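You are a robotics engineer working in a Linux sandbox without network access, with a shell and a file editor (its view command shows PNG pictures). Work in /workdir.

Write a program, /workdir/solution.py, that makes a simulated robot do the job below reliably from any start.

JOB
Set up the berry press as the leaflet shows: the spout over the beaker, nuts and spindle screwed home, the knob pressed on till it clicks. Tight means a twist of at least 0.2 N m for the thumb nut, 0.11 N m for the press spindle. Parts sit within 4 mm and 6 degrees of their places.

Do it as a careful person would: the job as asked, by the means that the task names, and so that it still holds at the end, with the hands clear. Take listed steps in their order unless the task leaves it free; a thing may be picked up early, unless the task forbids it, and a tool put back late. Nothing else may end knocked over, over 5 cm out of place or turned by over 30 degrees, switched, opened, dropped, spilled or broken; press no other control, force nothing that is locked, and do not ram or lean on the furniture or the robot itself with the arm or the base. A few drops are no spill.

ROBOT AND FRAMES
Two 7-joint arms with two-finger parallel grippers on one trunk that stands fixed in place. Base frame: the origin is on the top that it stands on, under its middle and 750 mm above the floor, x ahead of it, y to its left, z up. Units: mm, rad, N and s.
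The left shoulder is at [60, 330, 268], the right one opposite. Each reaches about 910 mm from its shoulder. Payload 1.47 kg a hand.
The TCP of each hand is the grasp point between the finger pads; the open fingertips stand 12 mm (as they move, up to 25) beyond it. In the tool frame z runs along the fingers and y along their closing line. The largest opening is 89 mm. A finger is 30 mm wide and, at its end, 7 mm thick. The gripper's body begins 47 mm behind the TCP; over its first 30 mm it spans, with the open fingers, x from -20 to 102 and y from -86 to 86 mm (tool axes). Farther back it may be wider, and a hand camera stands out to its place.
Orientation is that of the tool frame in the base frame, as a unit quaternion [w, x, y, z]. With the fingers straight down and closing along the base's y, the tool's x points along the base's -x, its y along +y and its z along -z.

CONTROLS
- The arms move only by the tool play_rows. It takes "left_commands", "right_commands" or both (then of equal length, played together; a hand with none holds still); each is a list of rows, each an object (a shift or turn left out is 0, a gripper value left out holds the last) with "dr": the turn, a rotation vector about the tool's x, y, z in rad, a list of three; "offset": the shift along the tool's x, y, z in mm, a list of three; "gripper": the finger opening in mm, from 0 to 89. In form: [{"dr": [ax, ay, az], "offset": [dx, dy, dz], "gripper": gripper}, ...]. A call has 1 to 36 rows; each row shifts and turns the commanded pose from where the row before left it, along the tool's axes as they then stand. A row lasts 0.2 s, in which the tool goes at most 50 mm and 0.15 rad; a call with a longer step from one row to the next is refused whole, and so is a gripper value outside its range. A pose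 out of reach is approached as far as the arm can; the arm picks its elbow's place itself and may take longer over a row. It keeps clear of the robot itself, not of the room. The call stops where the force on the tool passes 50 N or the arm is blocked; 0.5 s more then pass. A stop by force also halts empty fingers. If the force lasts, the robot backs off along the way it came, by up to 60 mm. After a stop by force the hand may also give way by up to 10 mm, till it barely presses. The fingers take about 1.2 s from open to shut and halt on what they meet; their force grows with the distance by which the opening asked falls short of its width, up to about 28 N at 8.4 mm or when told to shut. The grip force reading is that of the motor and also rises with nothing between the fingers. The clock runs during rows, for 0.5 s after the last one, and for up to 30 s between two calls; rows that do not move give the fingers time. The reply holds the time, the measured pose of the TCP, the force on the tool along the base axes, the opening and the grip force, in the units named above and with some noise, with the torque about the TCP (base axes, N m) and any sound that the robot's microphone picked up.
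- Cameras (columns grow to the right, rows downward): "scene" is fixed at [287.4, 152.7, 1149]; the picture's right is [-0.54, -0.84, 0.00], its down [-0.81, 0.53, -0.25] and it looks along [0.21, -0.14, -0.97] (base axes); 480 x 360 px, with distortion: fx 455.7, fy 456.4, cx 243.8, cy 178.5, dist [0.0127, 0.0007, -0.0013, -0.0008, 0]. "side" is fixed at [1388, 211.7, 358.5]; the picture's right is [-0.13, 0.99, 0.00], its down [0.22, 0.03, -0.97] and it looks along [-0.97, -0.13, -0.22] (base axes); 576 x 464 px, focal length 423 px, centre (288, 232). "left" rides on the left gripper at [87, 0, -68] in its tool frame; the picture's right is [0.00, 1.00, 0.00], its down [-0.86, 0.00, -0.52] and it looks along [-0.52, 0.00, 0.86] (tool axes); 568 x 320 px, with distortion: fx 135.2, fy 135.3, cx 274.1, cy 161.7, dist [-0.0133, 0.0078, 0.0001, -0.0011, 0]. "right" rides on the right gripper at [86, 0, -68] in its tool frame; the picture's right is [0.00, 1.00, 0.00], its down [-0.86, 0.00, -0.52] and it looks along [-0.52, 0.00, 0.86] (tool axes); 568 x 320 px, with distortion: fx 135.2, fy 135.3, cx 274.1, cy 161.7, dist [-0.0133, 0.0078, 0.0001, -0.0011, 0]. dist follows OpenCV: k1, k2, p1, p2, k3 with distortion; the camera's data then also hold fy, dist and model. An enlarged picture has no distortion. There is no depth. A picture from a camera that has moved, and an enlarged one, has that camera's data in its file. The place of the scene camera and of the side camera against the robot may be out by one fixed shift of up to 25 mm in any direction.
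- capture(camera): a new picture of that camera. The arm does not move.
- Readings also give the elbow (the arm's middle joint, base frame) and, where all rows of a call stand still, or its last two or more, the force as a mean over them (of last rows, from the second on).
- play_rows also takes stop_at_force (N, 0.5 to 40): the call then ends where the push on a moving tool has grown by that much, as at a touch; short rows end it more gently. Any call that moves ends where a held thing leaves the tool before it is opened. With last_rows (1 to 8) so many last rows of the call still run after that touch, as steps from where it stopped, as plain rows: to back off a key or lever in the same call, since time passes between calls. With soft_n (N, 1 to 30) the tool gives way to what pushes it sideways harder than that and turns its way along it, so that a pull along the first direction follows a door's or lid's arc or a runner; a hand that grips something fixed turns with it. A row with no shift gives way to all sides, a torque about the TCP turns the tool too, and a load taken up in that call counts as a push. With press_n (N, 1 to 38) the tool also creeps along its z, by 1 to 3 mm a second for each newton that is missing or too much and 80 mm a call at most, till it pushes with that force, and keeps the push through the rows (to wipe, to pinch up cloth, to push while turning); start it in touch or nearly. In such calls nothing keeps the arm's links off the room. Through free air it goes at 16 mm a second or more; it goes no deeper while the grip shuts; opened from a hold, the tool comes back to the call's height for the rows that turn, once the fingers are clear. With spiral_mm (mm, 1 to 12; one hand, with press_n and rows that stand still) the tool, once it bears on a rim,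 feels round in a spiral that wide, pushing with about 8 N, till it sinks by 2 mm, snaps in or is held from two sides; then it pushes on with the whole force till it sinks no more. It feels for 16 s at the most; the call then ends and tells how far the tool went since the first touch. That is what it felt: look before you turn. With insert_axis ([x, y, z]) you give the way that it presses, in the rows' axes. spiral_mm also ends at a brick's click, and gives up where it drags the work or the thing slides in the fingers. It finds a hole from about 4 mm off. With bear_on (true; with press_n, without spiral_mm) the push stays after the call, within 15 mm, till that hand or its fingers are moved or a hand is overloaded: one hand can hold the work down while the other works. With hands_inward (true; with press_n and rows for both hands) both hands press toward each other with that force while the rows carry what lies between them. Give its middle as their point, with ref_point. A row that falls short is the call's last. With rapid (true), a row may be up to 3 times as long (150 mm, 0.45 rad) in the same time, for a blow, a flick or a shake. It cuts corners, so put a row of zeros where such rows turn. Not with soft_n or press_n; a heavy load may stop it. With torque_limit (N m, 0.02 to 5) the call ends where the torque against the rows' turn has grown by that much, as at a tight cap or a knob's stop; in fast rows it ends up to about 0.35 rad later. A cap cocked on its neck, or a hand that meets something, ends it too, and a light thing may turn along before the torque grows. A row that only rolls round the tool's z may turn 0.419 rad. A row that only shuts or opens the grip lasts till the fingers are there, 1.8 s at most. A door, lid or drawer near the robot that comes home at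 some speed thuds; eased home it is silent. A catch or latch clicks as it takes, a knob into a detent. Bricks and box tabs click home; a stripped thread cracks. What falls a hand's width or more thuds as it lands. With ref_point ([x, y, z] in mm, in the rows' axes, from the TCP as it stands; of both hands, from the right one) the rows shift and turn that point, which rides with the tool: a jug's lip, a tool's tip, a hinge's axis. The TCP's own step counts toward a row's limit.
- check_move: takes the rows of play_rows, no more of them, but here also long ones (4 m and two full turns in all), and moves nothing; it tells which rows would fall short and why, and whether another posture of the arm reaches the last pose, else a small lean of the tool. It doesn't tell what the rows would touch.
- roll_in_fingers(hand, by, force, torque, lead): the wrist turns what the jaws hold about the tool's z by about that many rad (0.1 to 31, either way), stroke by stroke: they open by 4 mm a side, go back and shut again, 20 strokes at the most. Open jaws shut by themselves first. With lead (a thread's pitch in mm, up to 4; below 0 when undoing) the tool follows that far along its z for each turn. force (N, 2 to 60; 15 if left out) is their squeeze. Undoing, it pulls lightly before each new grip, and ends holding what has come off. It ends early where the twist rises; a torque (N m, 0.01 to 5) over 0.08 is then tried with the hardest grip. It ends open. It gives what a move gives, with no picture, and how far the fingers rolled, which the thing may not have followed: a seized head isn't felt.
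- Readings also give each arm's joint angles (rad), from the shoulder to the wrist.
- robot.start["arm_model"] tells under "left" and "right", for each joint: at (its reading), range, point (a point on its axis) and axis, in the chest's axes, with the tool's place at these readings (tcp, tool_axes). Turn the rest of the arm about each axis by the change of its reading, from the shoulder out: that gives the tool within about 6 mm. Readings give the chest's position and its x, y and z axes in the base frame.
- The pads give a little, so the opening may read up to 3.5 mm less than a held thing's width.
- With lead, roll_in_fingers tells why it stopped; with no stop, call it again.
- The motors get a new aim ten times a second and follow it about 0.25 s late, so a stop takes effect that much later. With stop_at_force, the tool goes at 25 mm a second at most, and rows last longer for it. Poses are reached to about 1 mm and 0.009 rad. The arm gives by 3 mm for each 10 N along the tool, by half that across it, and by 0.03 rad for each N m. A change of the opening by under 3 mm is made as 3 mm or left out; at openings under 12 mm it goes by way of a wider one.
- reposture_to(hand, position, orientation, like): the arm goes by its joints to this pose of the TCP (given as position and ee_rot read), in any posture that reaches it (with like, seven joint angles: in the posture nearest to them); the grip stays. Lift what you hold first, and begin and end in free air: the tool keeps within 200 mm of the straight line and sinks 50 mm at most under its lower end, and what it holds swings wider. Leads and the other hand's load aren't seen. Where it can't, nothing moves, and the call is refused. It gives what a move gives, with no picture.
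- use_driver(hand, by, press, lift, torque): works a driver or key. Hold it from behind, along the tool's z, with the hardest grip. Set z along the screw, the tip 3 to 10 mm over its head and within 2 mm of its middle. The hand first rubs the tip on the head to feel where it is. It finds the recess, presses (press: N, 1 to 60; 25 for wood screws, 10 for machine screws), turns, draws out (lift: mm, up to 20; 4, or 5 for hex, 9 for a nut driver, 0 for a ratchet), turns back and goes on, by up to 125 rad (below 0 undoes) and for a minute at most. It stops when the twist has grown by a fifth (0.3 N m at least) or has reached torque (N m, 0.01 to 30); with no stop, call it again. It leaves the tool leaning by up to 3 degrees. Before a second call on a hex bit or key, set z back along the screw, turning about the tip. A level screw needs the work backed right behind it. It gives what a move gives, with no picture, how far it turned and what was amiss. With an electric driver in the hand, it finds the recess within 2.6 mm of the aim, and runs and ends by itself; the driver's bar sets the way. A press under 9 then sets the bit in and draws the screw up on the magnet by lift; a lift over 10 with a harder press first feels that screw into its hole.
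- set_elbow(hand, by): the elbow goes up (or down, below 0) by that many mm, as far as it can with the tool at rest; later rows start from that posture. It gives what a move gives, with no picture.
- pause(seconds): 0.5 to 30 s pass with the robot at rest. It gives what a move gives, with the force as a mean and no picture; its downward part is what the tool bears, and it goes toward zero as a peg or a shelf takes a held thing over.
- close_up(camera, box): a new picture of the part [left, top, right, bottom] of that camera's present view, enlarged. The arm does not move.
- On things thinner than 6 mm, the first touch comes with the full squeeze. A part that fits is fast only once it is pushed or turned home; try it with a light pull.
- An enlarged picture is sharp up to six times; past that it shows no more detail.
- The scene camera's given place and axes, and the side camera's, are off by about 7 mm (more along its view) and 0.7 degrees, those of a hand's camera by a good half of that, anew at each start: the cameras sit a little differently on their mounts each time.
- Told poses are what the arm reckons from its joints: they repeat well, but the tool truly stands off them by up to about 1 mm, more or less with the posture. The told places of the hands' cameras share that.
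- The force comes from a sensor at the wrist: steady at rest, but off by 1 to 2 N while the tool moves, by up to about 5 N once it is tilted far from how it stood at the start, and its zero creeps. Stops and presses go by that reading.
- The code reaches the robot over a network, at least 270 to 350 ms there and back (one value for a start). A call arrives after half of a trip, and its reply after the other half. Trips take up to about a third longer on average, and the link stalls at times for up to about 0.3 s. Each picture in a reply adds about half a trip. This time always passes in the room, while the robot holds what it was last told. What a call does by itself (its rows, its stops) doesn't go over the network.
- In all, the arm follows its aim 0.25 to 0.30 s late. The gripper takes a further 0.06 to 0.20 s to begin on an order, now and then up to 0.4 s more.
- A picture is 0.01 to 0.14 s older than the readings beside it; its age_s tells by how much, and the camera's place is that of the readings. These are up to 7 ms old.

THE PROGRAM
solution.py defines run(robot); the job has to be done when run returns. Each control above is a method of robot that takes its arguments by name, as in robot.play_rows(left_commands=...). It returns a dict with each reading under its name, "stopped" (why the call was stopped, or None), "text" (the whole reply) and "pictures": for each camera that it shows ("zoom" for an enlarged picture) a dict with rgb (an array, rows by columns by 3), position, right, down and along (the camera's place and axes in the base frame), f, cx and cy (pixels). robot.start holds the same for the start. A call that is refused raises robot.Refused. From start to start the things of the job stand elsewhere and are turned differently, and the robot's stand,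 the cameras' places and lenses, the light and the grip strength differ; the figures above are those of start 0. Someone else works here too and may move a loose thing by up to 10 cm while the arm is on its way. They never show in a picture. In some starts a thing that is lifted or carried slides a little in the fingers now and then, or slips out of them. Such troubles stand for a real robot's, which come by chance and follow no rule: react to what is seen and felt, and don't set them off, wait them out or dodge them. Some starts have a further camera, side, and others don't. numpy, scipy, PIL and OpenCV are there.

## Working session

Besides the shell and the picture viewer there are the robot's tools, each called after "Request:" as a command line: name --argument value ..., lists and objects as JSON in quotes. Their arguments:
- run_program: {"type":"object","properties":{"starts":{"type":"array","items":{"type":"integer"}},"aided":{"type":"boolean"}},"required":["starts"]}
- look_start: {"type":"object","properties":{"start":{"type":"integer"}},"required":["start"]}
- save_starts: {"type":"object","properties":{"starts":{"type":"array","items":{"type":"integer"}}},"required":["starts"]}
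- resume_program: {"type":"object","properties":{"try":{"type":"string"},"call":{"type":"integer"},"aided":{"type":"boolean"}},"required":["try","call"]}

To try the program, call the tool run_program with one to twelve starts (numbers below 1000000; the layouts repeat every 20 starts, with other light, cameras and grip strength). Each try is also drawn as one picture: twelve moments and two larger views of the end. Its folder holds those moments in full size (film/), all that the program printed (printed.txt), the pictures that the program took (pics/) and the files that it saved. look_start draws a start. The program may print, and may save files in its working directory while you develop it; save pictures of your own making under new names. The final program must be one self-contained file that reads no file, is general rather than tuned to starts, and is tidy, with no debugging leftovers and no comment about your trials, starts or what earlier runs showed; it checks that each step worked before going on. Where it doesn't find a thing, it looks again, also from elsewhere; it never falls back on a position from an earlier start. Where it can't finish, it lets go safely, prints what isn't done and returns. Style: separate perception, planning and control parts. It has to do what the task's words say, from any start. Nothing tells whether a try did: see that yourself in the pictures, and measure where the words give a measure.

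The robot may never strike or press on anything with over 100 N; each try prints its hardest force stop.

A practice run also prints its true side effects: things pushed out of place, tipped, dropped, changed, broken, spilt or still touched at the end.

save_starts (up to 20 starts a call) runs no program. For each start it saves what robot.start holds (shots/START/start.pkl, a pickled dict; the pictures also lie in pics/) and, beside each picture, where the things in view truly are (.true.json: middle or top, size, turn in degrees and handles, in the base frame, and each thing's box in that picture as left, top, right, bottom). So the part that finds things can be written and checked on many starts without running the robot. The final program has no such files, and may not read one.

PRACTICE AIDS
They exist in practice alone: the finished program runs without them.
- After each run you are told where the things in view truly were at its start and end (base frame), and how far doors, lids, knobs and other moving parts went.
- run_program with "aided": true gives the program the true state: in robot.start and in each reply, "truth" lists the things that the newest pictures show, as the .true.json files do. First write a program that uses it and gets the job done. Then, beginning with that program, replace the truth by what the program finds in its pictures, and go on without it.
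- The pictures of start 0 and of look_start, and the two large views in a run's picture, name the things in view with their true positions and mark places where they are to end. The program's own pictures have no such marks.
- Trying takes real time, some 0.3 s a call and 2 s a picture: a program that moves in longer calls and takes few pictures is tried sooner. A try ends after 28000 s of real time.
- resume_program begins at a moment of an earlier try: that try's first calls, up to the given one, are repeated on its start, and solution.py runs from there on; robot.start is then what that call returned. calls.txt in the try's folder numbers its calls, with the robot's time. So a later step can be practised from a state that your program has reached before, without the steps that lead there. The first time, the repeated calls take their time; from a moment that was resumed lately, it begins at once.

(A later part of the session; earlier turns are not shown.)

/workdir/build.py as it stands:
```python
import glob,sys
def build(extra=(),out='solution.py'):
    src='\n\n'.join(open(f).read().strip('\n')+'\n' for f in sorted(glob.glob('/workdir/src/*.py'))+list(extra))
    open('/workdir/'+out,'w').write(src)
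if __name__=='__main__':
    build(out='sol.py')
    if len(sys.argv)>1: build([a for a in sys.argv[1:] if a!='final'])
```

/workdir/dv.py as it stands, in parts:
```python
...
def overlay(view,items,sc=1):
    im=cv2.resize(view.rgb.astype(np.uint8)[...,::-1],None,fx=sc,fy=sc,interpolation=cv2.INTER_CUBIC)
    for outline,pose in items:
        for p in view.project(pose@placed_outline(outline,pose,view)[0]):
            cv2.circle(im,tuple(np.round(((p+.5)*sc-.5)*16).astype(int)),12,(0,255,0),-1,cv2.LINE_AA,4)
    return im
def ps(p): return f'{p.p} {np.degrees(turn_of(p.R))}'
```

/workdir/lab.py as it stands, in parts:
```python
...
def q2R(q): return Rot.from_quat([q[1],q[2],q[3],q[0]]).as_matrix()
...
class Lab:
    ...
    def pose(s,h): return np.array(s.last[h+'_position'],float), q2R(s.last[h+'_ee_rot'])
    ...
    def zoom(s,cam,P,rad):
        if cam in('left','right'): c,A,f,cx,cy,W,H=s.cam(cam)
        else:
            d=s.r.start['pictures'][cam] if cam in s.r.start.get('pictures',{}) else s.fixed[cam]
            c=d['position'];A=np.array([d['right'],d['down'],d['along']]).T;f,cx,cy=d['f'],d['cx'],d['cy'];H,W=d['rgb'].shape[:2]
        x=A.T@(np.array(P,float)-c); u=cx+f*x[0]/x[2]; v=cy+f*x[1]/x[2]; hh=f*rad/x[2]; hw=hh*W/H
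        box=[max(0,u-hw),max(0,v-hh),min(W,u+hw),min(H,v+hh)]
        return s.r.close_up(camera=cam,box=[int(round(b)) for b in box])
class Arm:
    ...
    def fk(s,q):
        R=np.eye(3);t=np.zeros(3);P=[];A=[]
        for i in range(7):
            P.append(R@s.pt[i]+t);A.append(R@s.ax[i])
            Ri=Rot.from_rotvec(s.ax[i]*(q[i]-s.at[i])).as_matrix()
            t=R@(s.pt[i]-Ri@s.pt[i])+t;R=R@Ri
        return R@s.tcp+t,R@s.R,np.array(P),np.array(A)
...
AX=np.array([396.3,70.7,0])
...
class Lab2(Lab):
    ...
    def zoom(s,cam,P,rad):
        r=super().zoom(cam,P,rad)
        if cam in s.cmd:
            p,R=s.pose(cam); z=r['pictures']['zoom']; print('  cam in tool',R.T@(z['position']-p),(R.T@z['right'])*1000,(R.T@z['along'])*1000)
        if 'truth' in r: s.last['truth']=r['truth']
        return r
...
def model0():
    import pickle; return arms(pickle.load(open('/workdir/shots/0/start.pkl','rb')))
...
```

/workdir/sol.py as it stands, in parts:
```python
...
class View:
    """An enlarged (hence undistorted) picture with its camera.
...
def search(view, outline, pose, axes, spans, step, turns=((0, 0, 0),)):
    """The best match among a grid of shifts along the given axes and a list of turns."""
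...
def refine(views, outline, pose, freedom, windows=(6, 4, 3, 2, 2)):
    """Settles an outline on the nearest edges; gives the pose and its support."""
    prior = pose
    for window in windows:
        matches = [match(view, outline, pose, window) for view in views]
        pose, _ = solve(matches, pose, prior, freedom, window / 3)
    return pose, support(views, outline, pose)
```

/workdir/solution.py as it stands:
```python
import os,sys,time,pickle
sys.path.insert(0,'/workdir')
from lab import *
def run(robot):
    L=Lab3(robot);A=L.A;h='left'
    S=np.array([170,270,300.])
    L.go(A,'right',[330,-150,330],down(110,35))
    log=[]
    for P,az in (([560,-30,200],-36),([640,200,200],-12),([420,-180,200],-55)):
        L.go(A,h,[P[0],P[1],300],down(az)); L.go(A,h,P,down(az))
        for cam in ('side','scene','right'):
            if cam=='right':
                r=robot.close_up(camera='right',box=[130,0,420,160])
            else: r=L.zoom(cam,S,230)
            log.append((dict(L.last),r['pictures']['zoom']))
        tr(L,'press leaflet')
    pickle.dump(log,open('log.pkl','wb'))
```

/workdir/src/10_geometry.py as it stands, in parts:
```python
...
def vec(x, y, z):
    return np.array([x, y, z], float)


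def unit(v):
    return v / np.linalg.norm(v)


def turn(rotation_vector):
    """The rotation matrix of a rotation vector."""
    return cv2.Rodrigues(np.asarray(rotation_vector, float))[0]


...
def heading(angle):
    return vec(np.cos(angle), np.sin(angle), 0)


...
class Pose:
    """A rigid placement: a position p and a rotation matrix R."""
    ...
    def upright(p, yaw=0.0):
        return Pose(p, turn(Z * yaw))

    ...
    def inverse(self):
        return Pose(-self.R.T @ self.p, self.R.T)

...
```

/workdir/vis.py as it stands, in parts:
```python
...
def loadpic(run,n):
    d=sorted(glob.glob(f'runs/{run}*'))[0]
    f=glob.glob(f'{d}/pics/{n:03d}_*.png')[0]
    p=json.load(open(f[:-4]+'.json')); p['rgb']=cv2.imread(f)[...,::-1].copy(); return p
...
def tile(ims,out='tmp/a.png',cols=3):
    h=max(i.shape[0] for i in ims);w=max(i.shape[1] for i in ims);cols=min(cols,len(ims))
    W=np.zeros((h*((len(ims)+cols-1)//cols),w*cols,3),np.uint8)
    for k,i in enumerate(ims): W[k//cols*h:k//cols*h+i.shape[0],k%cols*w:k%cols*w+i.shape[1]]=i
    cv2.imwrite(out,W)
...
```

Request:
run_program --starts '[0]' --aided true

```text
start 0: the program crashed; ended at 14 s after 12 calls; force stops 0; side effects: none; picture: runs/014_start0/film.png
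truly, at the start (base frame, mm): juice beaker middle [366.0, -248.0, 32.0], turned -33.0 degrees; juice pan middle [245.0, -53.0, 24.0], turned -135.0 degrees; currant basket middle [479.0, -131.0, 42.0], turned -125.0 degrees; pressing plate middle [686.0, 177.0, 30.0], turned -23.0 degrees; cross beam middle [549.0, 286.0, 19.0], turned 126.0 degrees; thumb nut middle [602.0, 98.0, 20.0], turned 153.0 degrees; thumb nut middle [701.0, 295.0, 20.0], turned 25.0 degrees; press spindle middle [561.0, 8.0, 22.0], turned 91.0 degrees; star knob middle [590.0, -52.0, 25.0], turned -42.0 degrees; nutcracker lever middle [190.0, 723.0, 218.0], turned to 95.0 degrees (shut 95.0, open 0.0); spinner lid middle [503.0, 649.0, 156.0], turned to -0.0 degrees (shut 0.0, open 100.0); spinner basket middle [499.0, 654.0, 80.0], turned to -0.0 degrees (shut 0.0, open 360.0); salad spinner middle [500.0, 667.0, 79.0], turned 45.0 degrees; nutcracker middle [269.0, 828.0, 41.0], turned 143.0 degrees; walnut middle [90.0, 674.0, 20.0], turned 46.0 degrees; walnut middle [62.0, 650.0, 20.0], turned 47.0 degrees
truly, at the end (base frame, mm): juice beaker middle [366.0, -248.0, 32.0], turned -33.0 degrees; juice pan middle [245.0, -53.0, 24.0], turned -135.0 degrees; currant basket middle [479.0, -131.0, 42.0], turned -125.0 degrees; pressing plate middle [686.0, 177.0, 30.0], turned -23.0 degrees; cross beam middle [549.0, 286.0, 19.0], turned 126.0 degrees; thumb nut middle [602.0, 98.0, 20.0], turned 153.0 degrees; thumb nut middle [701.0, 295.0, 20.0], turned 25.0 degrees; press spindle middle [561.0, 8.0, 22.0], turned 91.0 degrees; star knob middle [590.0, -52.0, 25.0], turned -42.0 degrees; press stand middle [414.0, 53.0, 101.0], turned 45.0 degrees; press work board middle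 [435.0, 32.0, 17.0], turned 45.0 degrees; press leaflet middle [226.0, 242.0, 133.0], turned 46.0 degrees
truly, parts that move: nutcracker lever turns from 95 (shut) to 0 (open) degrees: 95 at the start, 95 to 95 on the way, 95 at the end; spinner lid turns from 0 (shut) to 100 (open) degrees: -0 at the start, -0 to -0 on the way, -0 at the end; spinner basket turns from 0 (shut) to 360 (open) degrees: -0 at the start, -0 to -0 on the way, -0 at the end
ik [ 0.16 -0.54  0.    2.34  0.6   1.49 -1.86] 0.00908148959857389 1.732569283697533e-05
reposture None [329.9, -150.1, 329.4] [0.182, -0.534, -0.019, 2.337, 0.593, 1.485, -1.85] 2.8 2.5016531944274902
ik [ 0.62  0.53 -0.    1.12 -0.    1.5  -0.  ] 0.005542972790830554 2.951909048205405e-06
reposture None [559.6, -30.1, 299.6] [0.585, 0.525, 0.063, 1.122, -0.035, 1.494, 0.012] 6.6 3.1799063682556152
ik [ 0.62  0.52 -0.    1.41 -0.    1.21 -0.  ] 8.55050890459584e-05 1.871184640224866e-07
reposture None [559.9, -30.0, 200.7] [0.611, 0.525, 0.019, 1.405, -0.014, 1.211, 0.003] 8.0 1.286285400390625
   TRUE {'name': 'press leaflet', 'centre': [226.0, 242.0, 133.0], 'yaw': 46.0, 'tilt': 0, 'foot_top_z': [0.0, 265.0]}
ik [ 0.22  0.43 -0.    1.27 -0.    1.44  0.01] 0.0023722184856483823 1.6183356520579663e-06
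reposture None [640.7, 201.0, 300.7] [0.22, 0.426, -0.003, 1.269, 0.005, 1.443, 0.01] 10.8 1.3371245861053467
ik [ 0.22  0.44 -0.    1.53 -0.    1.17  0.01] 6.752452603367968e-05 1.4584689002235076e-07
reposture None [640.0, 199.9, 199.5] [0.222, 0.447, -0.002, 1.527, 0.002, 1.171, 0.012] 12.1 1.1328372955322266
   TRUE {'name': 'press leaflet', 'centre': [226.0, 242.0, 133.0], 'yaw': 46.0, 'tilt': 0, 'foot_top_z': [0.0, 265.0]}
ik [ 0.96  0.57 -0.    1.05 -0.    1.52 -0.  ] 0.009615231673400117 4.270073999127536e-06
Traceback (most recent call last):
  File "solution.py", line 10, in run
    L.go(A,h,[P[0],P[1],300],down(az)); L.go(A,h,P,down(az))
    ~~~~^^^^^^^^^^^^^^^^^^^^^^^^^^^^^^
  File "/workdir/lab.py", line 121, in go
    go(s,A,h,p,R); s.cmd[h]=(np.array(p,float),R)
    ~~^^^^^^^^^^^
  File "/workdir/lab.py", line 89, in go
    r=L.upd(L.r.reposture_to(hand=h,position=list(map(float,p)),orientation=R2q(R),like=q.tolist()))
            ~~~~~~~~~~~~~~~~^^^^^^^^^^^^^^^^^^^^^^^^^^^^^^^^^^^^^^^^^^^^^^^^^^^^^^^^^^^^^^^^^^^^^^^
Refused: it found no way there; nothing moved
```

```bash
cd /workdir; cat > t4.py <<'EOF'
from lab import *
import pickle,cv2,glob
from PIL import Image
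log=pickle.load(open(glob.glob('runs/014*/log.pkl')[0],'rb'));a=model0()['left']
def proj(z,P):
    x=(np.array(P,float)-z['position'])@np.array([z['right'],z['down'],z['along']]).T
    return tuple(int(v) for v in x[:2]/x[2]*z['f']+[z['cx'],z['cy']]),z['f']/x[2]
ims=[]
for last,z in log:
    im=z['rgb'].copy(); p,R,J,Ax=a.fk(np.array(last['left_joint angles']))
    def line(p,q,c): cv2.line(im,proj(z,p)[0],proj(z,q)[0],c,1)
    for i in range(6): line(J[i],J[i+1],(255,0,0))
    for i in (1,3):
        line(J[i],J[i]+Ax[i]*100,(0,200,0)); line(J[i],J[i]-Ax[i]*100,(0,0,255))
        for k in (-100,0,100):
            c,s=proj(z,J[i]+Ax[i]*k); cv2.circle(im,c,int(50*s),(255,0,255),1)
    for v,c in ((285,(0,255,255)),(315,(255,255,0))): line(AX+VV*v+Z*265-U*210,AX+VV*v+Z*265+U*210,c)
    o=np.zeros((464,576,3),np.uint8);o[:im.shape[0],:im.shape[1]]=im;ims.append(o)
Image.fromarray(np.vstack([np.hstack(ims[i*3:i*3+3]) for i in range(3)])).save('tmp/a.png')
EOF
python3 t4.py
```

```text
Traceback (most recent call last):
  File "/workdir/t4.py", line 4, in <module>
    log=pickle.load(open(glob.glob('runs/014*/log.pkl')[0],'rb'));a=model0()['left']
                         ~~~~~~~~~~~~~~~~~~~~~~~~~~~~~~^^^
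IndexError: list index out of range
```

View /workdir/tmp/a.png

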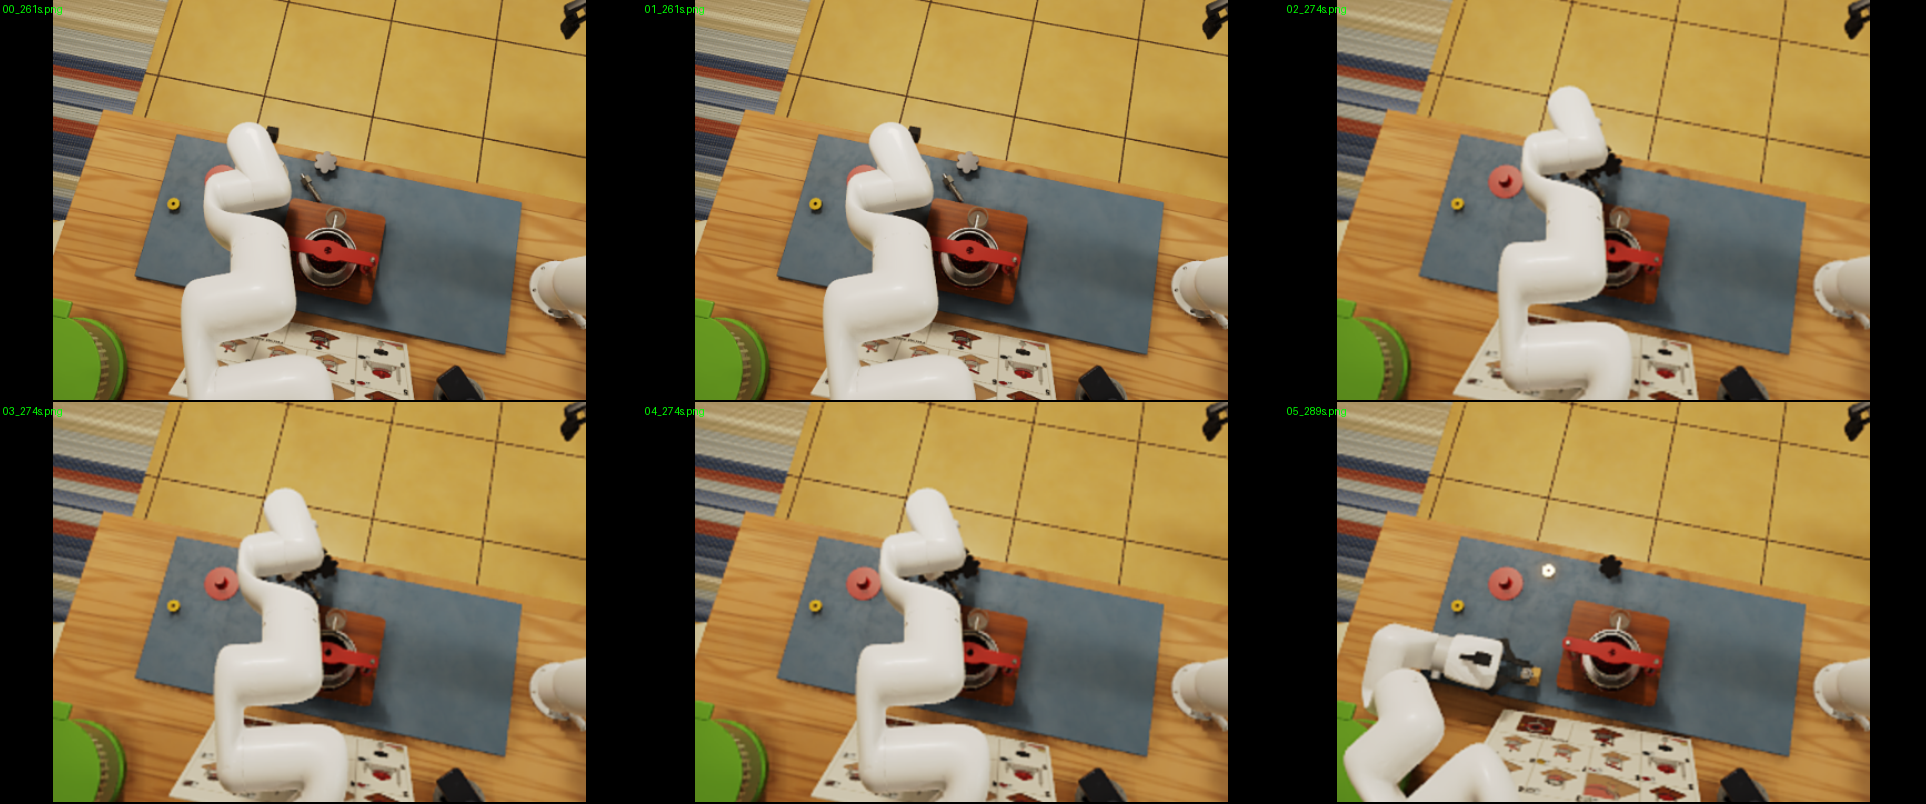

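```bash
cd /workdir; ls runs/014*/pics; cat > t4.py <<'EOF'
from lab import *
import pickle,cv2,glob,json
from PIL import Image
a=model0()['left']
fs=sorted(glob.glob('runs/014*/pics/*zoom.png'))
qs=[[0.611, 0.525, 0.019, 1.405, -0.014, 1.211, 0.003]]*3+[[0.222, 0.447, -0.002, 1.527, 0.002, 1.171, 0.012]]*3
def proj(z,P):
    x=(np.array(P,float)-z['position'])@np.array([z['right'],z['down'],z['along']]).T
    return tuple(int(v) for v in x[:2]/x[2]*z['f']+[z['cx'],z['cy']]),z['f']/x[2]
ims=[]
for f,q in zip(fs,qs):
    z=json.load(open(f[:-3]+'json')); 
    im=np.array(Image.open(f).convert('RGB')); p,R,J,Ax=a.fk(np.array(q))
    def line(p,q,c): cv2.line(im,proj(z,p)[0],proj(z,q)[0],c,1)
    for i in range(6): line(J[i],J[i+1],(255,0,0))
    for i in (1,3):
        line(J[i],J[i]+Ax[i]*100,(0,200,0)); line(J[i],J[i]-Ax[i]*100,(0,0,255))
        for k in (-100,0,100):
            c,s=proj(z,J[i]+Ax[i]*k); cv2.circle(im,c,int(abs(50*s)),(255,0,255),1)
    for v,c in ((285,(0,255,255)),(315,(255,255,0))): line(AX+VV*v+Z*265-U*210,AX+VV*v+Z*265+U*210,c)
    o=np.zeros((464,576,3),np.uint8);o[:im.shape[0],:im.shape[1]]=im;ims.append(o)
Image.fromarray(np.vstack([np.hstack(ims[i*3:i*3+3]) for i in range(2)])).save('tmp/a.png')
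EOF
python3 t4.py
```

```text
000_left.json
000_left.png
000_right.json
000_right.png
000_scene.json
000_scene.png
000_side.json
000_side.png
005_zoom.json
005_zoom.png
006_zoom.json
006_zoom.png
007_zoom.json
007_zoom.png
011_zoom.json
011_zoom.png
012_zoom.json
012_zoom.png
013_zoom.json
013_zoom.png
```

View /workdir/tmp/a.png

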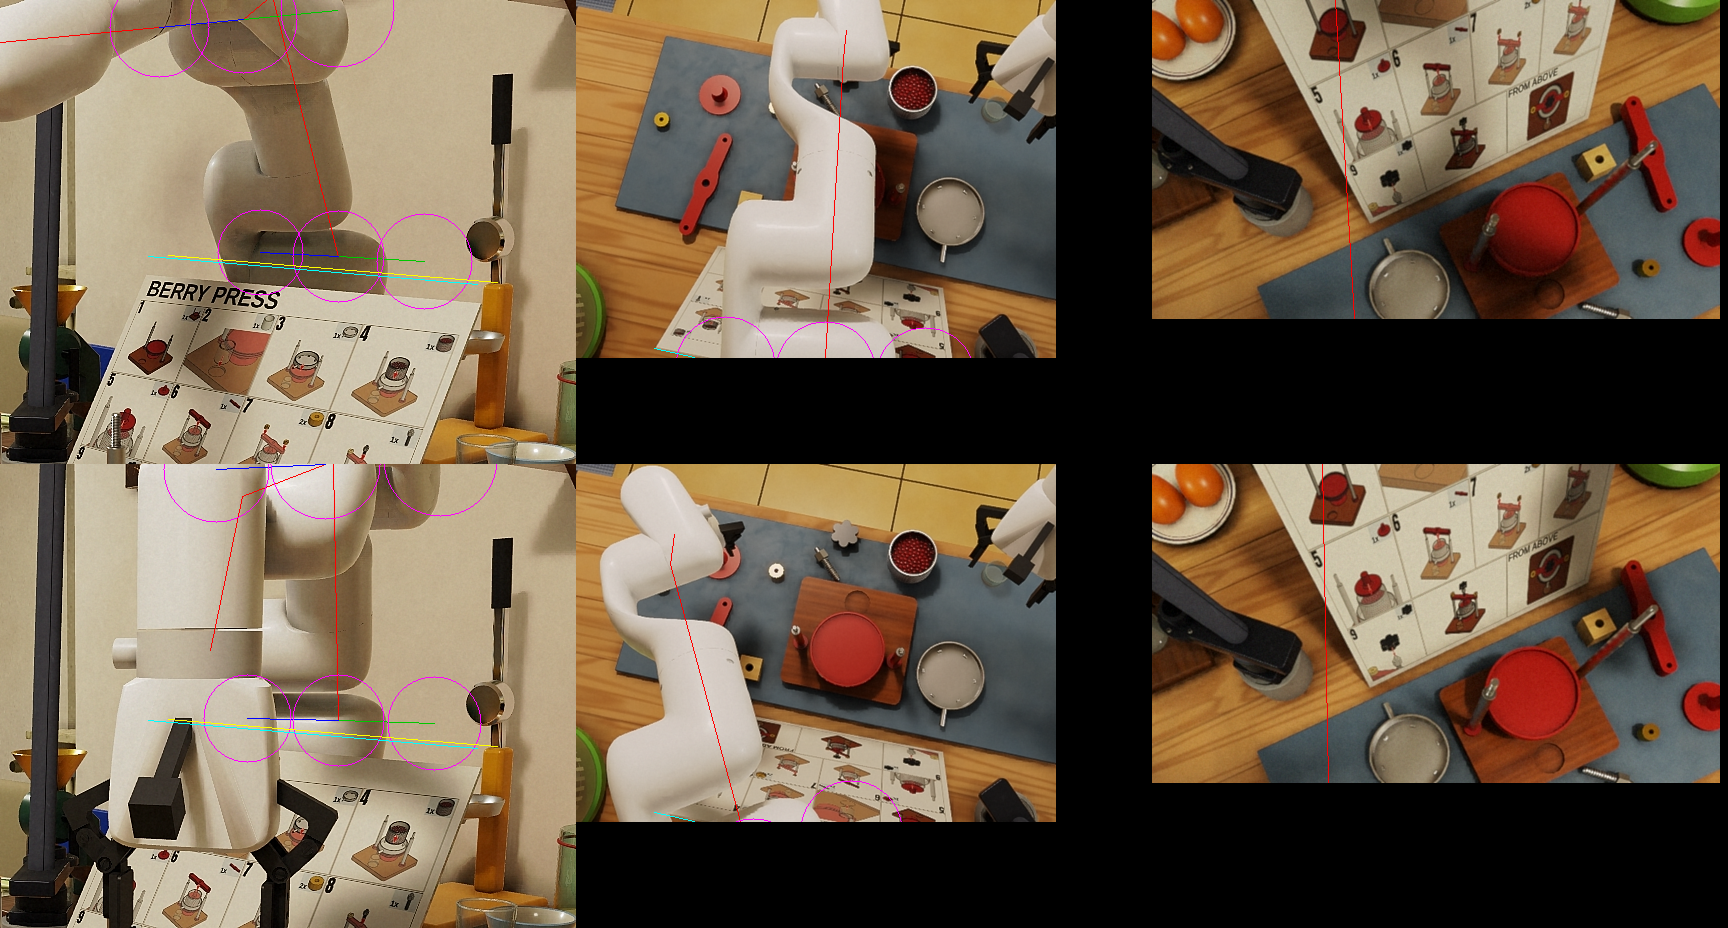

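```bash
cd /workdir; cat t1.py dv.py; cat > t5.py <<'EOF'
from lab import *
import pickle,json,glob
np.set_printoptions(precision=2)
for s in range(20):
    d=pickle.load(open(f'shots/{s}/start.pkl','rb'))
    m=d['arm_model']['left']; p=np.array(d['left_position']);R=q2R(d['left_ee_rot']); z=d['pictures']['left']
    seen={}
    for f in glob.glob(f'shots/{s}/pics/*.true.json'):
        for t in json.load(open(f))['things']: seen[t['name']]=t
    out=''
    if 'press leaflet' in seen and 'press stand' in seen:
        l,st=seen['press leaflet'],seen['press stand']; ax=np.array(st['centre'])+VV*25; dd=np.array(l['centre'])-ax
        out=f"stand {ax[:2]} {st['yaw']} leaflet u {dd@U:.0f} v {dd@VV:.0f} yaw {l['yaw']} {l['size']}"
    print(s,R.T@(z['position']-p),(R.T@z['along'])*1000,(R.T@z['right'])*1000,np.array(m['point'][0]),np.round(d['left_joint angles'],1),np.round(d['right_joint angles'],1),out)
print({k:(v if k not in('pictures','arm_model','text') else '..') for k,v in d.items()}); print(m); print({k:v for k,v in z.items() if k!='rgb'})
EOF
python3 t5.py
```

```text
from dv import *
import time
def calib(views,guess,close=()):
    ms=[]
    for v in views:
        p=search(v,stand_outline,guess,[X,Y],[20,20],1.5,[Z*a for a in np.radians([-2,0,2])])
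        p=search(v,stand_outline,p,[X,Y,Z],[3,3,6],1.)
        p,s=refine([v],stand_outline,p,[5,5,5,.01,.01,.03]); print('  view',ps(p),s)
        ms.append(match(v,stand_outline,p,2))
    F=[20,20,0,0,0,.05];MF=[4,4,4,.007,.007,.007]
    pose,mount=guess,Pose()
    for tol in (50,10,3,1): pose,mount=solve(ms,pose,guess,F,tol,mount,MF)
    for w in (3,2): pose,mount=solve([match(v,stand_outline,pose,w) for v in views],pose,guess,F,w/3,mount,MF)
    print('wide',ps(pose),mount.p,turn_of(mount.R)*1000,support(views,stand_outline,pose))
    views=views+close
    for v in views: v.camera=v.told@mount
    for w in (5,3,2,2): pose,mount=solve([match(v,stand_outline,pose,w) for v in views],pose,guess,F,w/3,mount,MF)
    print('all ',ps(pose),mount.p,turn_of(mount.R)*1000,support(views,stand_outline,pose))
    return pose,mount
g=Pose.upright([400,63,0],.8)
t=time.time()
calib([View(loadpic('004',n)) for n in (23,29,35,41)],g,[View(loadpic('004',n)) for n in (30,31,36,37,42,43)])
print(time.time()-t)
calib([View(loadpic('005',n)) for n in (5,10,15)],g,[View(loadpic('005',n)) for n in (6,7,11,12,16,17)])
"""drawing helpers on top of sol.py"""
from sol import *
from vis import loadpic,tile
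np.set_printoptions(precision=2, suppress=True, linewidth=200)
def overlay(view,items,sc=1):
    im=cv2.resize(view.rgb.astype(np.uint8)[...,::-1],None,fx=sc,fy=sc,interpolation=cv2.INTER_CUBIC)
    for outline,pose in items:
        for p in view.project(pose@placed_outline(outline,pose,view)[0]):
            cv2.circle(im,tuple(np.round(((p+.5)*sc-.5)*16).astype(int)),12,(0,255,0),-1,cv2.LINE_AA,4)
    return im
def ps(p): return f'{p.p} {np.degrees(turn_of(p.R))}'
0 [ 86.   -0.6 -68.6] [-517.1    1.3  856. ] [  -1. 1000.   -2.] [ 60. 330.   0.] [-0.1 -0.3 -0.6  2.  -0.2  1.4  2.5] [ 1.9 -0.6 -1.4  1.6 -0.6  1.6 -2.7] 
1 [ 86.76  -0.54 -68.67] [-515.99    0.21  856.63] [  -0.9 1000.    -0.8] [ 60. 330.   0.] [ 0.9 -0.5 -0.3  2.1 -0.1  1.5 -2.5] [-0.7  0.7  1.   1.4 -0.6  1.3 -2.8] stand [396.32  70.68] 45.0 leaflet u 1 v 242 yaw 46.0 [420.0, 193.0, 265.0]
2 [ 87.   -0.4 -68.6] [-517.8   -0.1  855.5] [  -0.4 1000.    -0.1] [ 60. 330.   0.] [ 1.  -0.4 -0.5  2.2 -0.2  1.3 -2.6] [ 1.8 -0.7 -1.4  1.7 -0.7  1.5 -2.6] stand [396.32  70.68] 45.0 leaflet u 30 v 244 yaw 46.0 [420.0, 193.0, 265.0]
3 [ 86.7   0.  -68.6] [-516.7    0.3  856.2] [  -0.1 1000.    -0.3] [ 60. 330.   0.] [ 0.8 -0.2 -0.1  2.1 -0.   1.3 -2.5] [ 1.1 -0.6 -0.8  2.2 -0.4  1.4 -2.7] stand [396.32  70.68] 45.0 leaflet u 26 v 244 yaw 45.0 [420.0, 193.0, 265.0]
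4 [ 85.9   -0.17 -68.4 ] [-516.7     0.93  856.2 ] [  -0.3 1000.    -1.2] [ 60. 330.   0.] [ 1.  -0.7 -0.4  2.2 -0.2  1.6 -2.4] [ 1.8 -0.7 -1.5  1.9 -0.7  1.3 -2.6] stand [396.32  70.68] 45.0 leaflet u 35 v 243 yaw 46.0 [420.0, 193.0, 265.0]
5 [ 86.7   0.3 -68.5] [-517.5    0.5  855.8] [   0.6 1000.    -0.2] [ 60. 330.   0.] [ 0.8 -0.4 -0.4  2.2 -0.2  1.3 -2.7] [ 1.8 -0.7 -1.4  1.8 -0.7  1.5 -2.6] stand [396.32  70.68] 45.0 leaflet u 1 v 242 yaw 46.0 [420.0, 193.0, 265.0]
6 [ 86.1    0.17 -68.6 ] [-517.7    -0.64  855.6 ] [  -1.4 1000.    -0.1] [ 60. 330.   0.] [ 1.1 -0.6 -0.4  2.2 -0.2  1.4 -2.4] [ 1.8 -0.6 -1.4  1.7 -0.6  1.6 -2.7] stand [396.32  70.68] 45.0 leaflet u 1 v 242 yaw 46.0 [420.0, 193.0, 265.0]
7 [ 86.4   0.6 -68.1] [-517.     0.5  856. ] [  -0.9 1000.    -1.1] [ 60. 330.   0.] [ 1.  -0.6 -0.5  2.1 -0.3  1.6 -2.6] [ 0.4  0.5 -0.6  1.4  0.3  1.3  3. ] stand [396.32  70.68] 45.0 leaflet u 1 v 242 yaw 46.0 [420.0, 193.0, 265.0]
8 [ 86.7   0.3 -68.5] [-517.5    0.7  855.7] [   0.9 1000.    -0.2] [ 60. 330.   0.] [ 1.2 -0.7 -0.5  2.2 -0.3  1.6 -2.3] [ 0.6  0.6 -0.9  1.4  0.5  1.3  2.9] stand [431.32 105.68] 45.0 leaflet u -14 v 242 yaw 47.0 [420.0, 193.0, 265.0]
9 [ 86.6    0.77 -68.9 ] [-517.5    -0.34  855.7 ] [  -0.9 1000.    -0.2] [ 60. 330.   0.] [ 1.  -0.7 -0.6  2.3 -0.4  1.5 -2.6] [ 1.3 -0.8 -0.9  2.1 -0.6  1.6 -2.6] stand [396.32  70.68] 45.0 leaflet u 1 v 242 yaw 46.0 [420.0, 193.0, 265.0]
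10 [ 86.84  -0.19 -68.43] [-516.41   -0.15  856.37] [   1.3  1000.02    0.91] [ 60. 330.   0.] [ 0.9 -0.5 -0.3  2.2 -0.1  1.4 -2.5] [ 1.8 -0.6 -1.4  1.7 -0.6  1.6 -2.7] stand [396.32  70.68] 45.0 leaflet u 21 v 242 yaw 46.0 [420.0, 193.0, 265.0]
11 [ 86.7    0.56 -68.2 ] [-519.4     0.93  854.5 ] [   1.2 1000.    -0.5] [ 60. 330.   0.] [ 0.8 -0.4 -0.4  2.3 -0.2  1.3 -2.7] [ 1.8 -0.8 -1.4  1.8 -0.7  1.5 -2.6] stand [396.32  70.68] 45.0 leaflet u 1 v 242 yaw 46.0 [420.0, 193.0, 265.0]
12 [ 86.7   0.3 -68.5] [-517.4    1.7  855.8] [   2.3 1000.    -0.6] [ 60. 330.   0.] [ 0.9 -0.5 -0.3  2.2 -0.2  1.5 -2.5] [ 1.9 -0.7 -1.4  1.6 -0.6  1.6 -2.7] stand [396.32  70.68] 45.0 leaflet u 1 v 242 yaw 46.0 [420.0, 193.0, 265.0]
13 [ 86.24   0.2  -68.33] [-516.81   -1.1   856.07] [  -2.  1000.     0.1] [ 60. 330.   0.] [ 0.7 -0.4 -0.3  2.1 -0.1  1.3 -2.7] [ 1.8 -0.6 -1.4  1.7 -0.6  1.5 -2.7] stand [396.32  70.68] 45.0 leaflet u 1 v 242 yaw 46.0 [420.0, 193.0, 265.0]
14 [ 86.7  -0.4 -68.5] [-516.9    0.1  856.1] [   1.4 1000.     0.7] [ 60. 330.   0.] [ 0.9 -0.4 -0.5  2.3 -0.2  1.3 -2.6] [ 1.4 -0.9 -1.   2.2 -0.7  1.6 -2.5] stand [396.32  70.68] 45.0 leaflet u 1 v 242 yaw 46.0 [420.0, 193.0, 265.0]
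15 [ 86.2   0.3 -68.6] [-517.5    0.4  855.7] [  -0.4 1000.    -0.7] [ 60. 330.   0.] [ 0.8 -0.5 -0.4  2.2 -0.2  1.4 -2.7] [ 1.8 -0.6 -1.4  1.7 -0.6  1.5 -2.7] stand [396.32  70.68] 45.0 leaflet u 1 v 242 yaw 46.0 [420.0, 193.0, 265.0]
16 [ 86.9  -0.5 -68.6] [-517.6   -1.4  855.7] [  -0.3 1000.     1.4] [ 60. 330.   0.] [-0.1 -0.3 -0.5  2.  -0.2  1.4  2.6] [ 1.9 -0.7 -1.4  1.6 -0.6  1.7 -2.7] 
17 [ 87.4  -0.2 -68.9] [-515.9    0.2  856.7] [   0.  1000.    -0.4] [ 60. 330.   0.] [ 1.1 -0.6 -0.4  2.1 -0.2  1.6 -2.4] [-0.7  0.7  1.   1.4 -0.6  1.3 -2.8] stand [396.32  70.68] 45.0 leaflet u 1 v 242 yaw 46.0 [420.0, 193.0, 265.0]
18 [ 86.3   0.8 -68.7] [-517.7   -0.3  855.6] [   0.2 1000.     0.4] [ 60. 330.   0.] [ 0.7 -0.3 -0.3  2.1 -0.1  1.3 -2.7] [ 1.9 -0.7 -1.4  1.7 -0.7  1.6 -2.6] stand [396.32  70.68] 45.0 leaflet u 1 v 242 yaw 46.0 [420.0, 193.0, 265.0]
19 [ 86.9   0.2 -68.6] [-516.     1.   856.6] [   0.2 1000.    -1.1] [ 60. 330.   0.] [ 1.1 -0.6 -0.4  2.1 -0.2  1.6 -2.4] [-0.7  0.7  1.   1.4 -0.6  1.3 -2.8] stand [396.32  70.68] 45.0 leaflet u 1 v 242 yaw 46.0 [420.0, 193.0, 265.0]
{'stopped': None, 'text': '..', 'time_s': 0.0, 'left_position': [348.4, 178.9, 365.5], 'left_ee_rot': [0.0, 0.0, 1.0, 0.0], 'left_ft_force': [0.0, 0.0, 0.0], 'left_ft_torque': [0.0, 0.0, 0.0], 'left_gripper_width': 88.8, 'left_finger_force': 0.0, 'left_joint angles': [1.058, -0.565, -0.403, 2.114, -0.213, 1.559, -2.426], 'left_elbow': [21.1, 441.1, 541.1], 'right_position': [665.1, -330.3, 215.6], 'right_ee_rot': [-0.001, 0.0, 1.0, 0.0], 'right_ft_force': [0.0, 0.0, 0.0], 'right_ft_torque': [0.0, 0.0, 0.0], 'right_gripper_width': 88.8, 'right_finger_force': 0.1, 'right_joint angles': [-0.667, 0.677, 0.962, 1.412, -0.555, 1.339, -2.824], 'right_elbow': [248.9, -424.0, 478.0], 'chest position':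 [-0.1, 0.1, 268.0], 'chest axes': [[1.0, 0.0, 0.0], [0.0, 1.0, 0.0], [0.0, 0.0, 1.0]], 'pictures': '..', 'arm_model': '..'}
{'at': [1.05802, -0.56584, -0.40387, 2.1129, -0.21276, 1.55823, -2.42671], 'range': [[-3.05433, 3.05433], [-2.02458, 2.05949], [-3.05433, 3.05433], [-0.05236, 3.15905], [-3.05433, 3.05433], [-1.65806, 3.10669], [-3.05433, 3.05433]], 'point': [[60.0, 330.0, 0.0], [60.0, 330.0, 0.0], [-17.1, 466.9, 247.4], [20.9, 441.5, 273.3], [291.0, 228.7, 344.5], [291.0, 228.7, 344.5], [348.4, 179.0, 247.5]], 'axis': [[0.0, 0.0, -1.0], [0.8714, 0.4906, 0.0], [0.263, -0.4671, -0.8442], [0.6385, 0.7402, -0.2107], [-0.7553, 0.6553, 0.0132], [0.6553, 0.7553, 0.0005], [0.0002, -0.0008, 1.0]], 'slides': [False, False, False, False, False, False, False], 'tcp': [348.4, 179.1, 97.7], 'tool_axes': [[-1.0, -0.0003, 0.0002], [-0.0003, 1.0, 0.0008], [-0.0002, 0.0008, -1.0]]}
{'position': array([261.5, 179.1, 434.1]), 'right': array([-0.,  1.,  0.]), 'down': array([ 0.86, -0.  ,  0.52]), 'along': array([ 0.52,  0.  , -0.86]), 'f': 135.2, 'cx': 274.1, 'cy': 161.7, 'fy': 135.3, 'dist': array([-0.01,  0.01,  0.  , -0.  ,  0.  ]), 'model': 'radial', 'age_s': 0.097}
```

```bash
cd /workdir; cat >> src/10_geometry.py <<'EOF'


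class Solid:
    """A box, or an upright cylinder in its own frame, for clearance and for hiding."""

    def __init__(self, pose, half, round_=False):
        self.pose, self.half, self.round = pose, np.array(half, float), round_

    @staticmethod
    def box(xs, ys, zs):
        bounds = np.sort(np.array([xs, ys, zs], float), axis=1)
        return Solid(Pose(bounds.mean(1)), np.diff(bounds, axis=1)[:, 0] / 2)

    @staticmethod
    def cylinder(radius, zs, x=0.0, y=0.0):
        return Solid(Pose((x, y, np.mean(zs))), (radius, radius, (zs[1] - zs[0]) / 2), True)

    def at(self, pose):
        return Solid(pose @ self.pose, self.half, self.round)

    def distance(self, points):
        local = np.abs((points - self.pose.p) @ self.pose.R)
        if self.round:
            excess = np.c_[np.hypot(local[:, 0], local[:, 1]), local[:, 2]] - self.half[1:]
        else:
            excess = local - self.half
        return np.linalg.norm(np.maximum(excess, 0), axis=1) + np.minimum(excess.max(1), 0)

    def hides(self, eye, points):
        """Which of the points lie behind this solid as seen from the eye."""
        start = (eye - self.pose.p) @ self.pose.R
        ray = (points - eye) @ self.pose.R + 1e-9
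        low, high = (-self.half - start) / ray, (self.half - start) / ray
        enter, leave = np.minimum(low, high).max(-1), np.maximum(low, high).min(-1)
        if self.round:
            square = (ray[..., :2] ** 2).sum(-1)
            middle = -(ray[..., :2] @ start[:2]) / square
            chord = np.sqrt(np.maximum(middle ** 2 - (start[:2] @ start[:2] - self.half[0] ** 2) / square, 0))
            enter, leave = np.maximum(enter, middle - chord), np.minimum(leave, middle + chord)
        return (enter < leave) & (enter < 0.99) & (leave > 0)


def hidden_by(solids, eye, points):
    hidden = np.zeros(points.shape[:-1], bool)
    for solid in solids:
        hidden |= solid.hides(eye, points)
    return hidden


def clearance(spheres, solids):
    """The smallest gap between spheres (rows of x, y, z, radius) and solids."""
    return min(float((solid.distance(spheres[:, :3]) - spheres[:, 3]).min()) for solid in solids)
EOF
cat > src/15_shapes.py <<'EOF'
# ======================================================================================
# Geometry: outlines.  An outline is a function of the eye's place in a thing's own frame
# that gives the points and tangents of the edges seen from there.
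# ======================================================================================

MAT_TOP, MAT_HALF_LENGTH, MAT_FRONT, MAT_BACK = 12.0, 420.0, -230.0, 120.0
BOARD_TOP, DISH_FLOOR, DISH_RIM = 28.3, 72.0, 76.0
POST_OFFSET, POST_RADIUS, POST_SHOULDER, STUD_TOP = 88.0, 7.5, 161.6, 189.0
RECESS = vec(0, -94.6, 24.0)
BLOCK, BLOCK_TOP = vec(170, 65, MAT_TOP), 34.0
BEAM_THICKNESS = 14.0
THREAD_LENGTH, HEX_TOP, SPINDLE_LENGTH, HEX_CORNER = 50.0, 66.0, 77.0, 14.4


def curves(*pieces):
    return np.vstack([p[0] for p in pieces]), np.vstack([p[1] for p in pieces])


def only(piece, keep):
    return piece[0][keep], piece[1][keep]


def arc(centre, radius, count, middle=0.0, half=np.pi):
    angles = middle + half * ((np.arange(count) + 0.5) / count * 2 - 1)
    cos, sin = np.cos(angles), np.sin(angles)
    return centre + radius * np.c_[cos, sin, 0 * cos], np.c_[-sin, cos, 0 * cos]


def segment(a, b, count):
    shares = (np.arange(count)[:, None] + 0.5) / count
    return a + shares * (b - a), np.tile(unit(b - a), (count, 1))


def polygon(corners, count):
    return curves(*[segment(a, b, count) for a, b in zip(corners, np.roll(corners, -1, 0))])


def facing(eye, contour):
    """The part of a level, anticlockwise contour whose wall faces the eye."""
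    points, tangents = contour
    return only(contour, ((eye - points) * np.cross(tangents, Z)).sum(1) > 0)


def prism(eye, contour, bottom, top):
    """The upper and lower edges of a level contour drawn out from bottom to top."""
    upper, lower = (contour[0] + Z * top, contour[1]), (contour[0] + Z * bottom, contour[1])
    return curves(upper if eye[2] > top else facing(eye, upper), lower if eye[2] < bottom else facing(eye, lower))


def flanks(eye, a, b, radius, count):
    """The two silhouette lines of the cylinder from a to b."""
    axis = unit(b - a)
    out = eye - a - axis * ((eye - a) @ axis)
    lean = radius / max(np.linalg.norm(out), 1e-6)
    if lean >= 0.9:
        return np.zeros((0, 3)), np.zeros((0, 3))
    offsets = [radius * (lean * unit(out) + side * np.sqrt(1 - lean ** 2) * np.cross(axis, unit(out)))
               for side in (-1, 1)]
    return curves(*[segment(a + o, b + o, count) for o in offsets])


def drum(eye, radius, bottom, top, count):
    return curves(prism(eye, arc(0 * Z, radius, count), bottom, top),
                  flanks(eye, Z * bottom, Z * top, radius, max(int(count * (top - bottom) / radius / 9), 2)))


def outside(eye, piece, *solids):
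    """A piece of an outline without what the solids hide."""
    return only(piece, ~hidden_by(solids, eye, piece[0]))


def placed(outline, pose):
    """The outline of a thing that stands at a pose in another frame."""
    def in_frame(eye):
        points, tangents = outline(pose.inverse() @ eye)
        return pose @ points, tangents @ pose.R.T
    return in_frame


def stud_outline(eye):
    """A post's upper end; the origin is on the table under it."""
    shoulder = outside(eye, arc(Z * POST_SHOULDER, POST_RADIUS, 16), Solid.cylinder(4, (POST_SHOULDER, STUD_TOP)))
    return curves(shoulder, arc(Z * STUD_TOP, 3.0, 8),
                  flanks(eye, Z * 100, Z * 160, POST_RADIUS, 10), flanks(eye, Z * 168, Z * 186, 4.0, 6))


def studs_outline(eye):
    return curves(*[placed(stud_outline, Pose(X * x))(eye) for x in (-POST_OFFSET, POST_OFFSET)])


def dish_outline(eye):
    return curves(arc(Z * DISH_RIM, 67, 60), arc(Z * DISH_RIM, 63.1, 60))


def board_outline(eye):
    z = BOARD_TOP
    edges = curves(segment(vec(-100, -127, z), vec(100, -127, z), 24), segment(vec(-100, 77, z), vec(100, 77, z), 24),
                   segment(vec(-112, -115, z), vec(-112, 65, z), 20), segment(vec(112, -115, z), vec(112, 65, z), 20),
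                   arc(vec(0, RECESS[1], z), 24.1, 36))
    return outside(eye, edges, Solid.cylinder(70, (DISH_RIM - 12, DISH_RIM)))


def stand_outline(eye):
    """The bare stand: origin on the table under its spindle axis, posts along x, recess at -y."""
    return curves(board_outline(eye), dish_outline(eye), studs_outline(eye))


def block_outline(eye):
    height = BLOCK_TOP - MAT_TOP
    square = polygon(20.0 * np.array([[1, 1, 0], [-1, 1, 0], [-1, -1, 0], [1, -1, 0]]), 12)
    return curves(prism(eye, square, 0, height), arc(Z * height, 7.35, 24))


def beaker_outline(eye):
    return curves(drum(eye, 23, 0, 40, 48), arc(Z * 40, 20, 48))


def pan_outline(eye):
    """The spout points along -y."""
    spout = outside(eye, flanks(eye, vec(0, -64, 8), vec(0, -91, 8), 4.5, 16), Solid.cylinder(62, (0, 24)))
    return curves(drum(eye, 62, 0, 24, 72), arc(Z * 24, 59, 72), spout)


def basket_outline(eye):
    return curves(drum(eye, 45, 3, 60, 64), arc(Z * 60, 42, 64))


def plate_outline(eye):
    disc = outside(eye, drum(eye, 40.5, 0, 5, 72), Solid.cylinder(11.5, (5, 35.7)))
    return curves(disc, arc(Z * 35.7, 11, 20), flanks(eye, Z * 13, Z * 35, 11, 6))


def beam_outline(eye):
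    """The beam lies along x."""
    angles = np.linspace(0.9, np.pi - 0.9, 12)
    boss = (np.c_[35.7 * np.cos(angles), 19.7 * np.sin(angles), 0 * angles],
            np.array([unit(vec(-35.7 * np.sin(a), 19.7 * np.cos(a), 0)) for a in angles]))
    half = curves(arc(X * POST_OFFSET, 12.7, 14, 0, np.pi / 2), segment(vec(86, 13, 0), vec(30, 13, 0), 14), boss,
                  segment(vec(-30, 13, 0), vec(-86, 13, 0), 14))
    holes = [arc(vec(x, 0, BEAM_THICKNESS), r, 16) for x, r in ((-POST_OFFSET, 4.4), (0, 7.1), (POST_OFFSET, 4.4))]
    return curves(prism(eye, curves(half, (-half[0], -half[1])), 0, BEAM_THICKNESS), *holes)


def nut_outline(eye):
    return curves(drum(eye, 13.85, 5, 16, 42), arc(Z * 16, 4.2, 18))


def knob_outline(eye):
    """One of the six lobes points along x."""
    star = curves(*[arc(18 * heading(a), 8.5, 12, a, 1.45) for a in np.arange(6) * np.pi / 3])
    return outside(eye, prism(eye, star, 11.4, 26), Solid.cylinder(18, (11.4, 25.5)))


def spindle_outline(eye):
    """The origin is at the thread's tip, z runs to the pin, and a corner of the hexagon points along x."""
    corners = np.array([HEX_CORNER * heading(a) for a in np.arange(6) * np.pi / 3])
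    lit = ((eye - corners) * (corners + np.roll(corners, -1, 0))).sum(1) > 0
    ridges = [segment(c + Z * THREAD_LENGTH, c + Z * HEX_TOP, 5) for c in corners[lit | np.roll(lit, 1)]]
    head = curves(prism(eye, polygon(corners, 6), THREAD_LENGTH, HEX_TOP), *ridges)
    ends = curves(flanks(eye, Z * 1, Z * THREAD_LENGTH, 5.7, 14), facing(eye, arc(Z * 0.5, 5.2, 12)),
                  flanks(eye, Z * HEX_TOP, Z * (SPINDLE_LENGTH - 1), 5, 5), prism(eye, arc(0 * Z, 4.2, 14), 77, 77))
    return curves(outside(eye, head, Solid.cylinder(5, (HEX_TOP, SPINDLE_LENGTH)), Solid.cylinder(6, (0, THREAD_LENGTH))),
                  outside(eye, ends, Solid.cylinder(HEX_CORNER - 1, (THREAD_LENGTH, HEX_TOP))))
EOF
python3 build.py; cat > t6.py <<'EOF'
from dv import *
import sol
M=Pose([0.74,-6.0,1.02],turn(np.array([-7.08,-2.04,-2.1])/1000))
V=lambda r,n: View(loadpic(r,n),M)
LY=Pose([-38.3,0,5.97],turn(Y*np.radians(84.5)))
ims=[]
def f(views,outline,pose,F,sc=1):
    p=search(views[0],outline,pose,[X,Y],[3,3],.5)
    p,s=refine(views,outline,p,F); print(ps(p),round(s,2))
    for v in views: ims.append(overlay(v,[(outline,p)],sc))
f([V('012',219),V('012',216)],placed(spindle_outline,LY),Pose.upright([561,8,12],.017),[3,3,0,0,0,.1])
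f([V('012',241),V('012',244)],spindle_outline,Pose.upright([470,236,12],np.radians(51)),[3,3,0,0.01,0.01,.3])
f([V('012',241),V('012',244)],block_outline,Pose.upright([470,236,12],np.radians(45)),[3,3,0,0,0,.1])
f([V('012',219),V('012',216)],knob_outline,Pose.upright([590,-52,12],np.radians(-42)),[3,3,0,0,0,.1])
f([V('011',228)],nut_outline,Pose.upright([458,133,197]),[3,3,3,0,0,0])
cv2.imwrite('tmp/a.png',np.vstack([np.hstack(ims[i*3:i*3+3]) for i in range(3)]))
EOF
ls runs/012*/pics | grep png | tr '\n' ' '; python3 t6.py
```

```text
216_zoom.png 219_zoom.png 222_zoom.png 225_zoom.png 226_zoom.png 230_zoom.png 231_zoom.png 233_zoom.png 235_zoom.png 241_zoom.png 244_zoom.png 245_zoom.png [561.66   9.46  12.  ] [ 0.    0.   -0.79] 0.36
[467.65 236.42  12.  ] [-0.06  0.52 52.65] 0.25
[470.42 237.14  12.  ] [ 0.    0.   44.67] 0.71
[590.52 -51.83  12.  ] [  0.     0.   -42.55] 0.52
[457.5  134.12 195.76] [0. 0. 0.] 0.81
```

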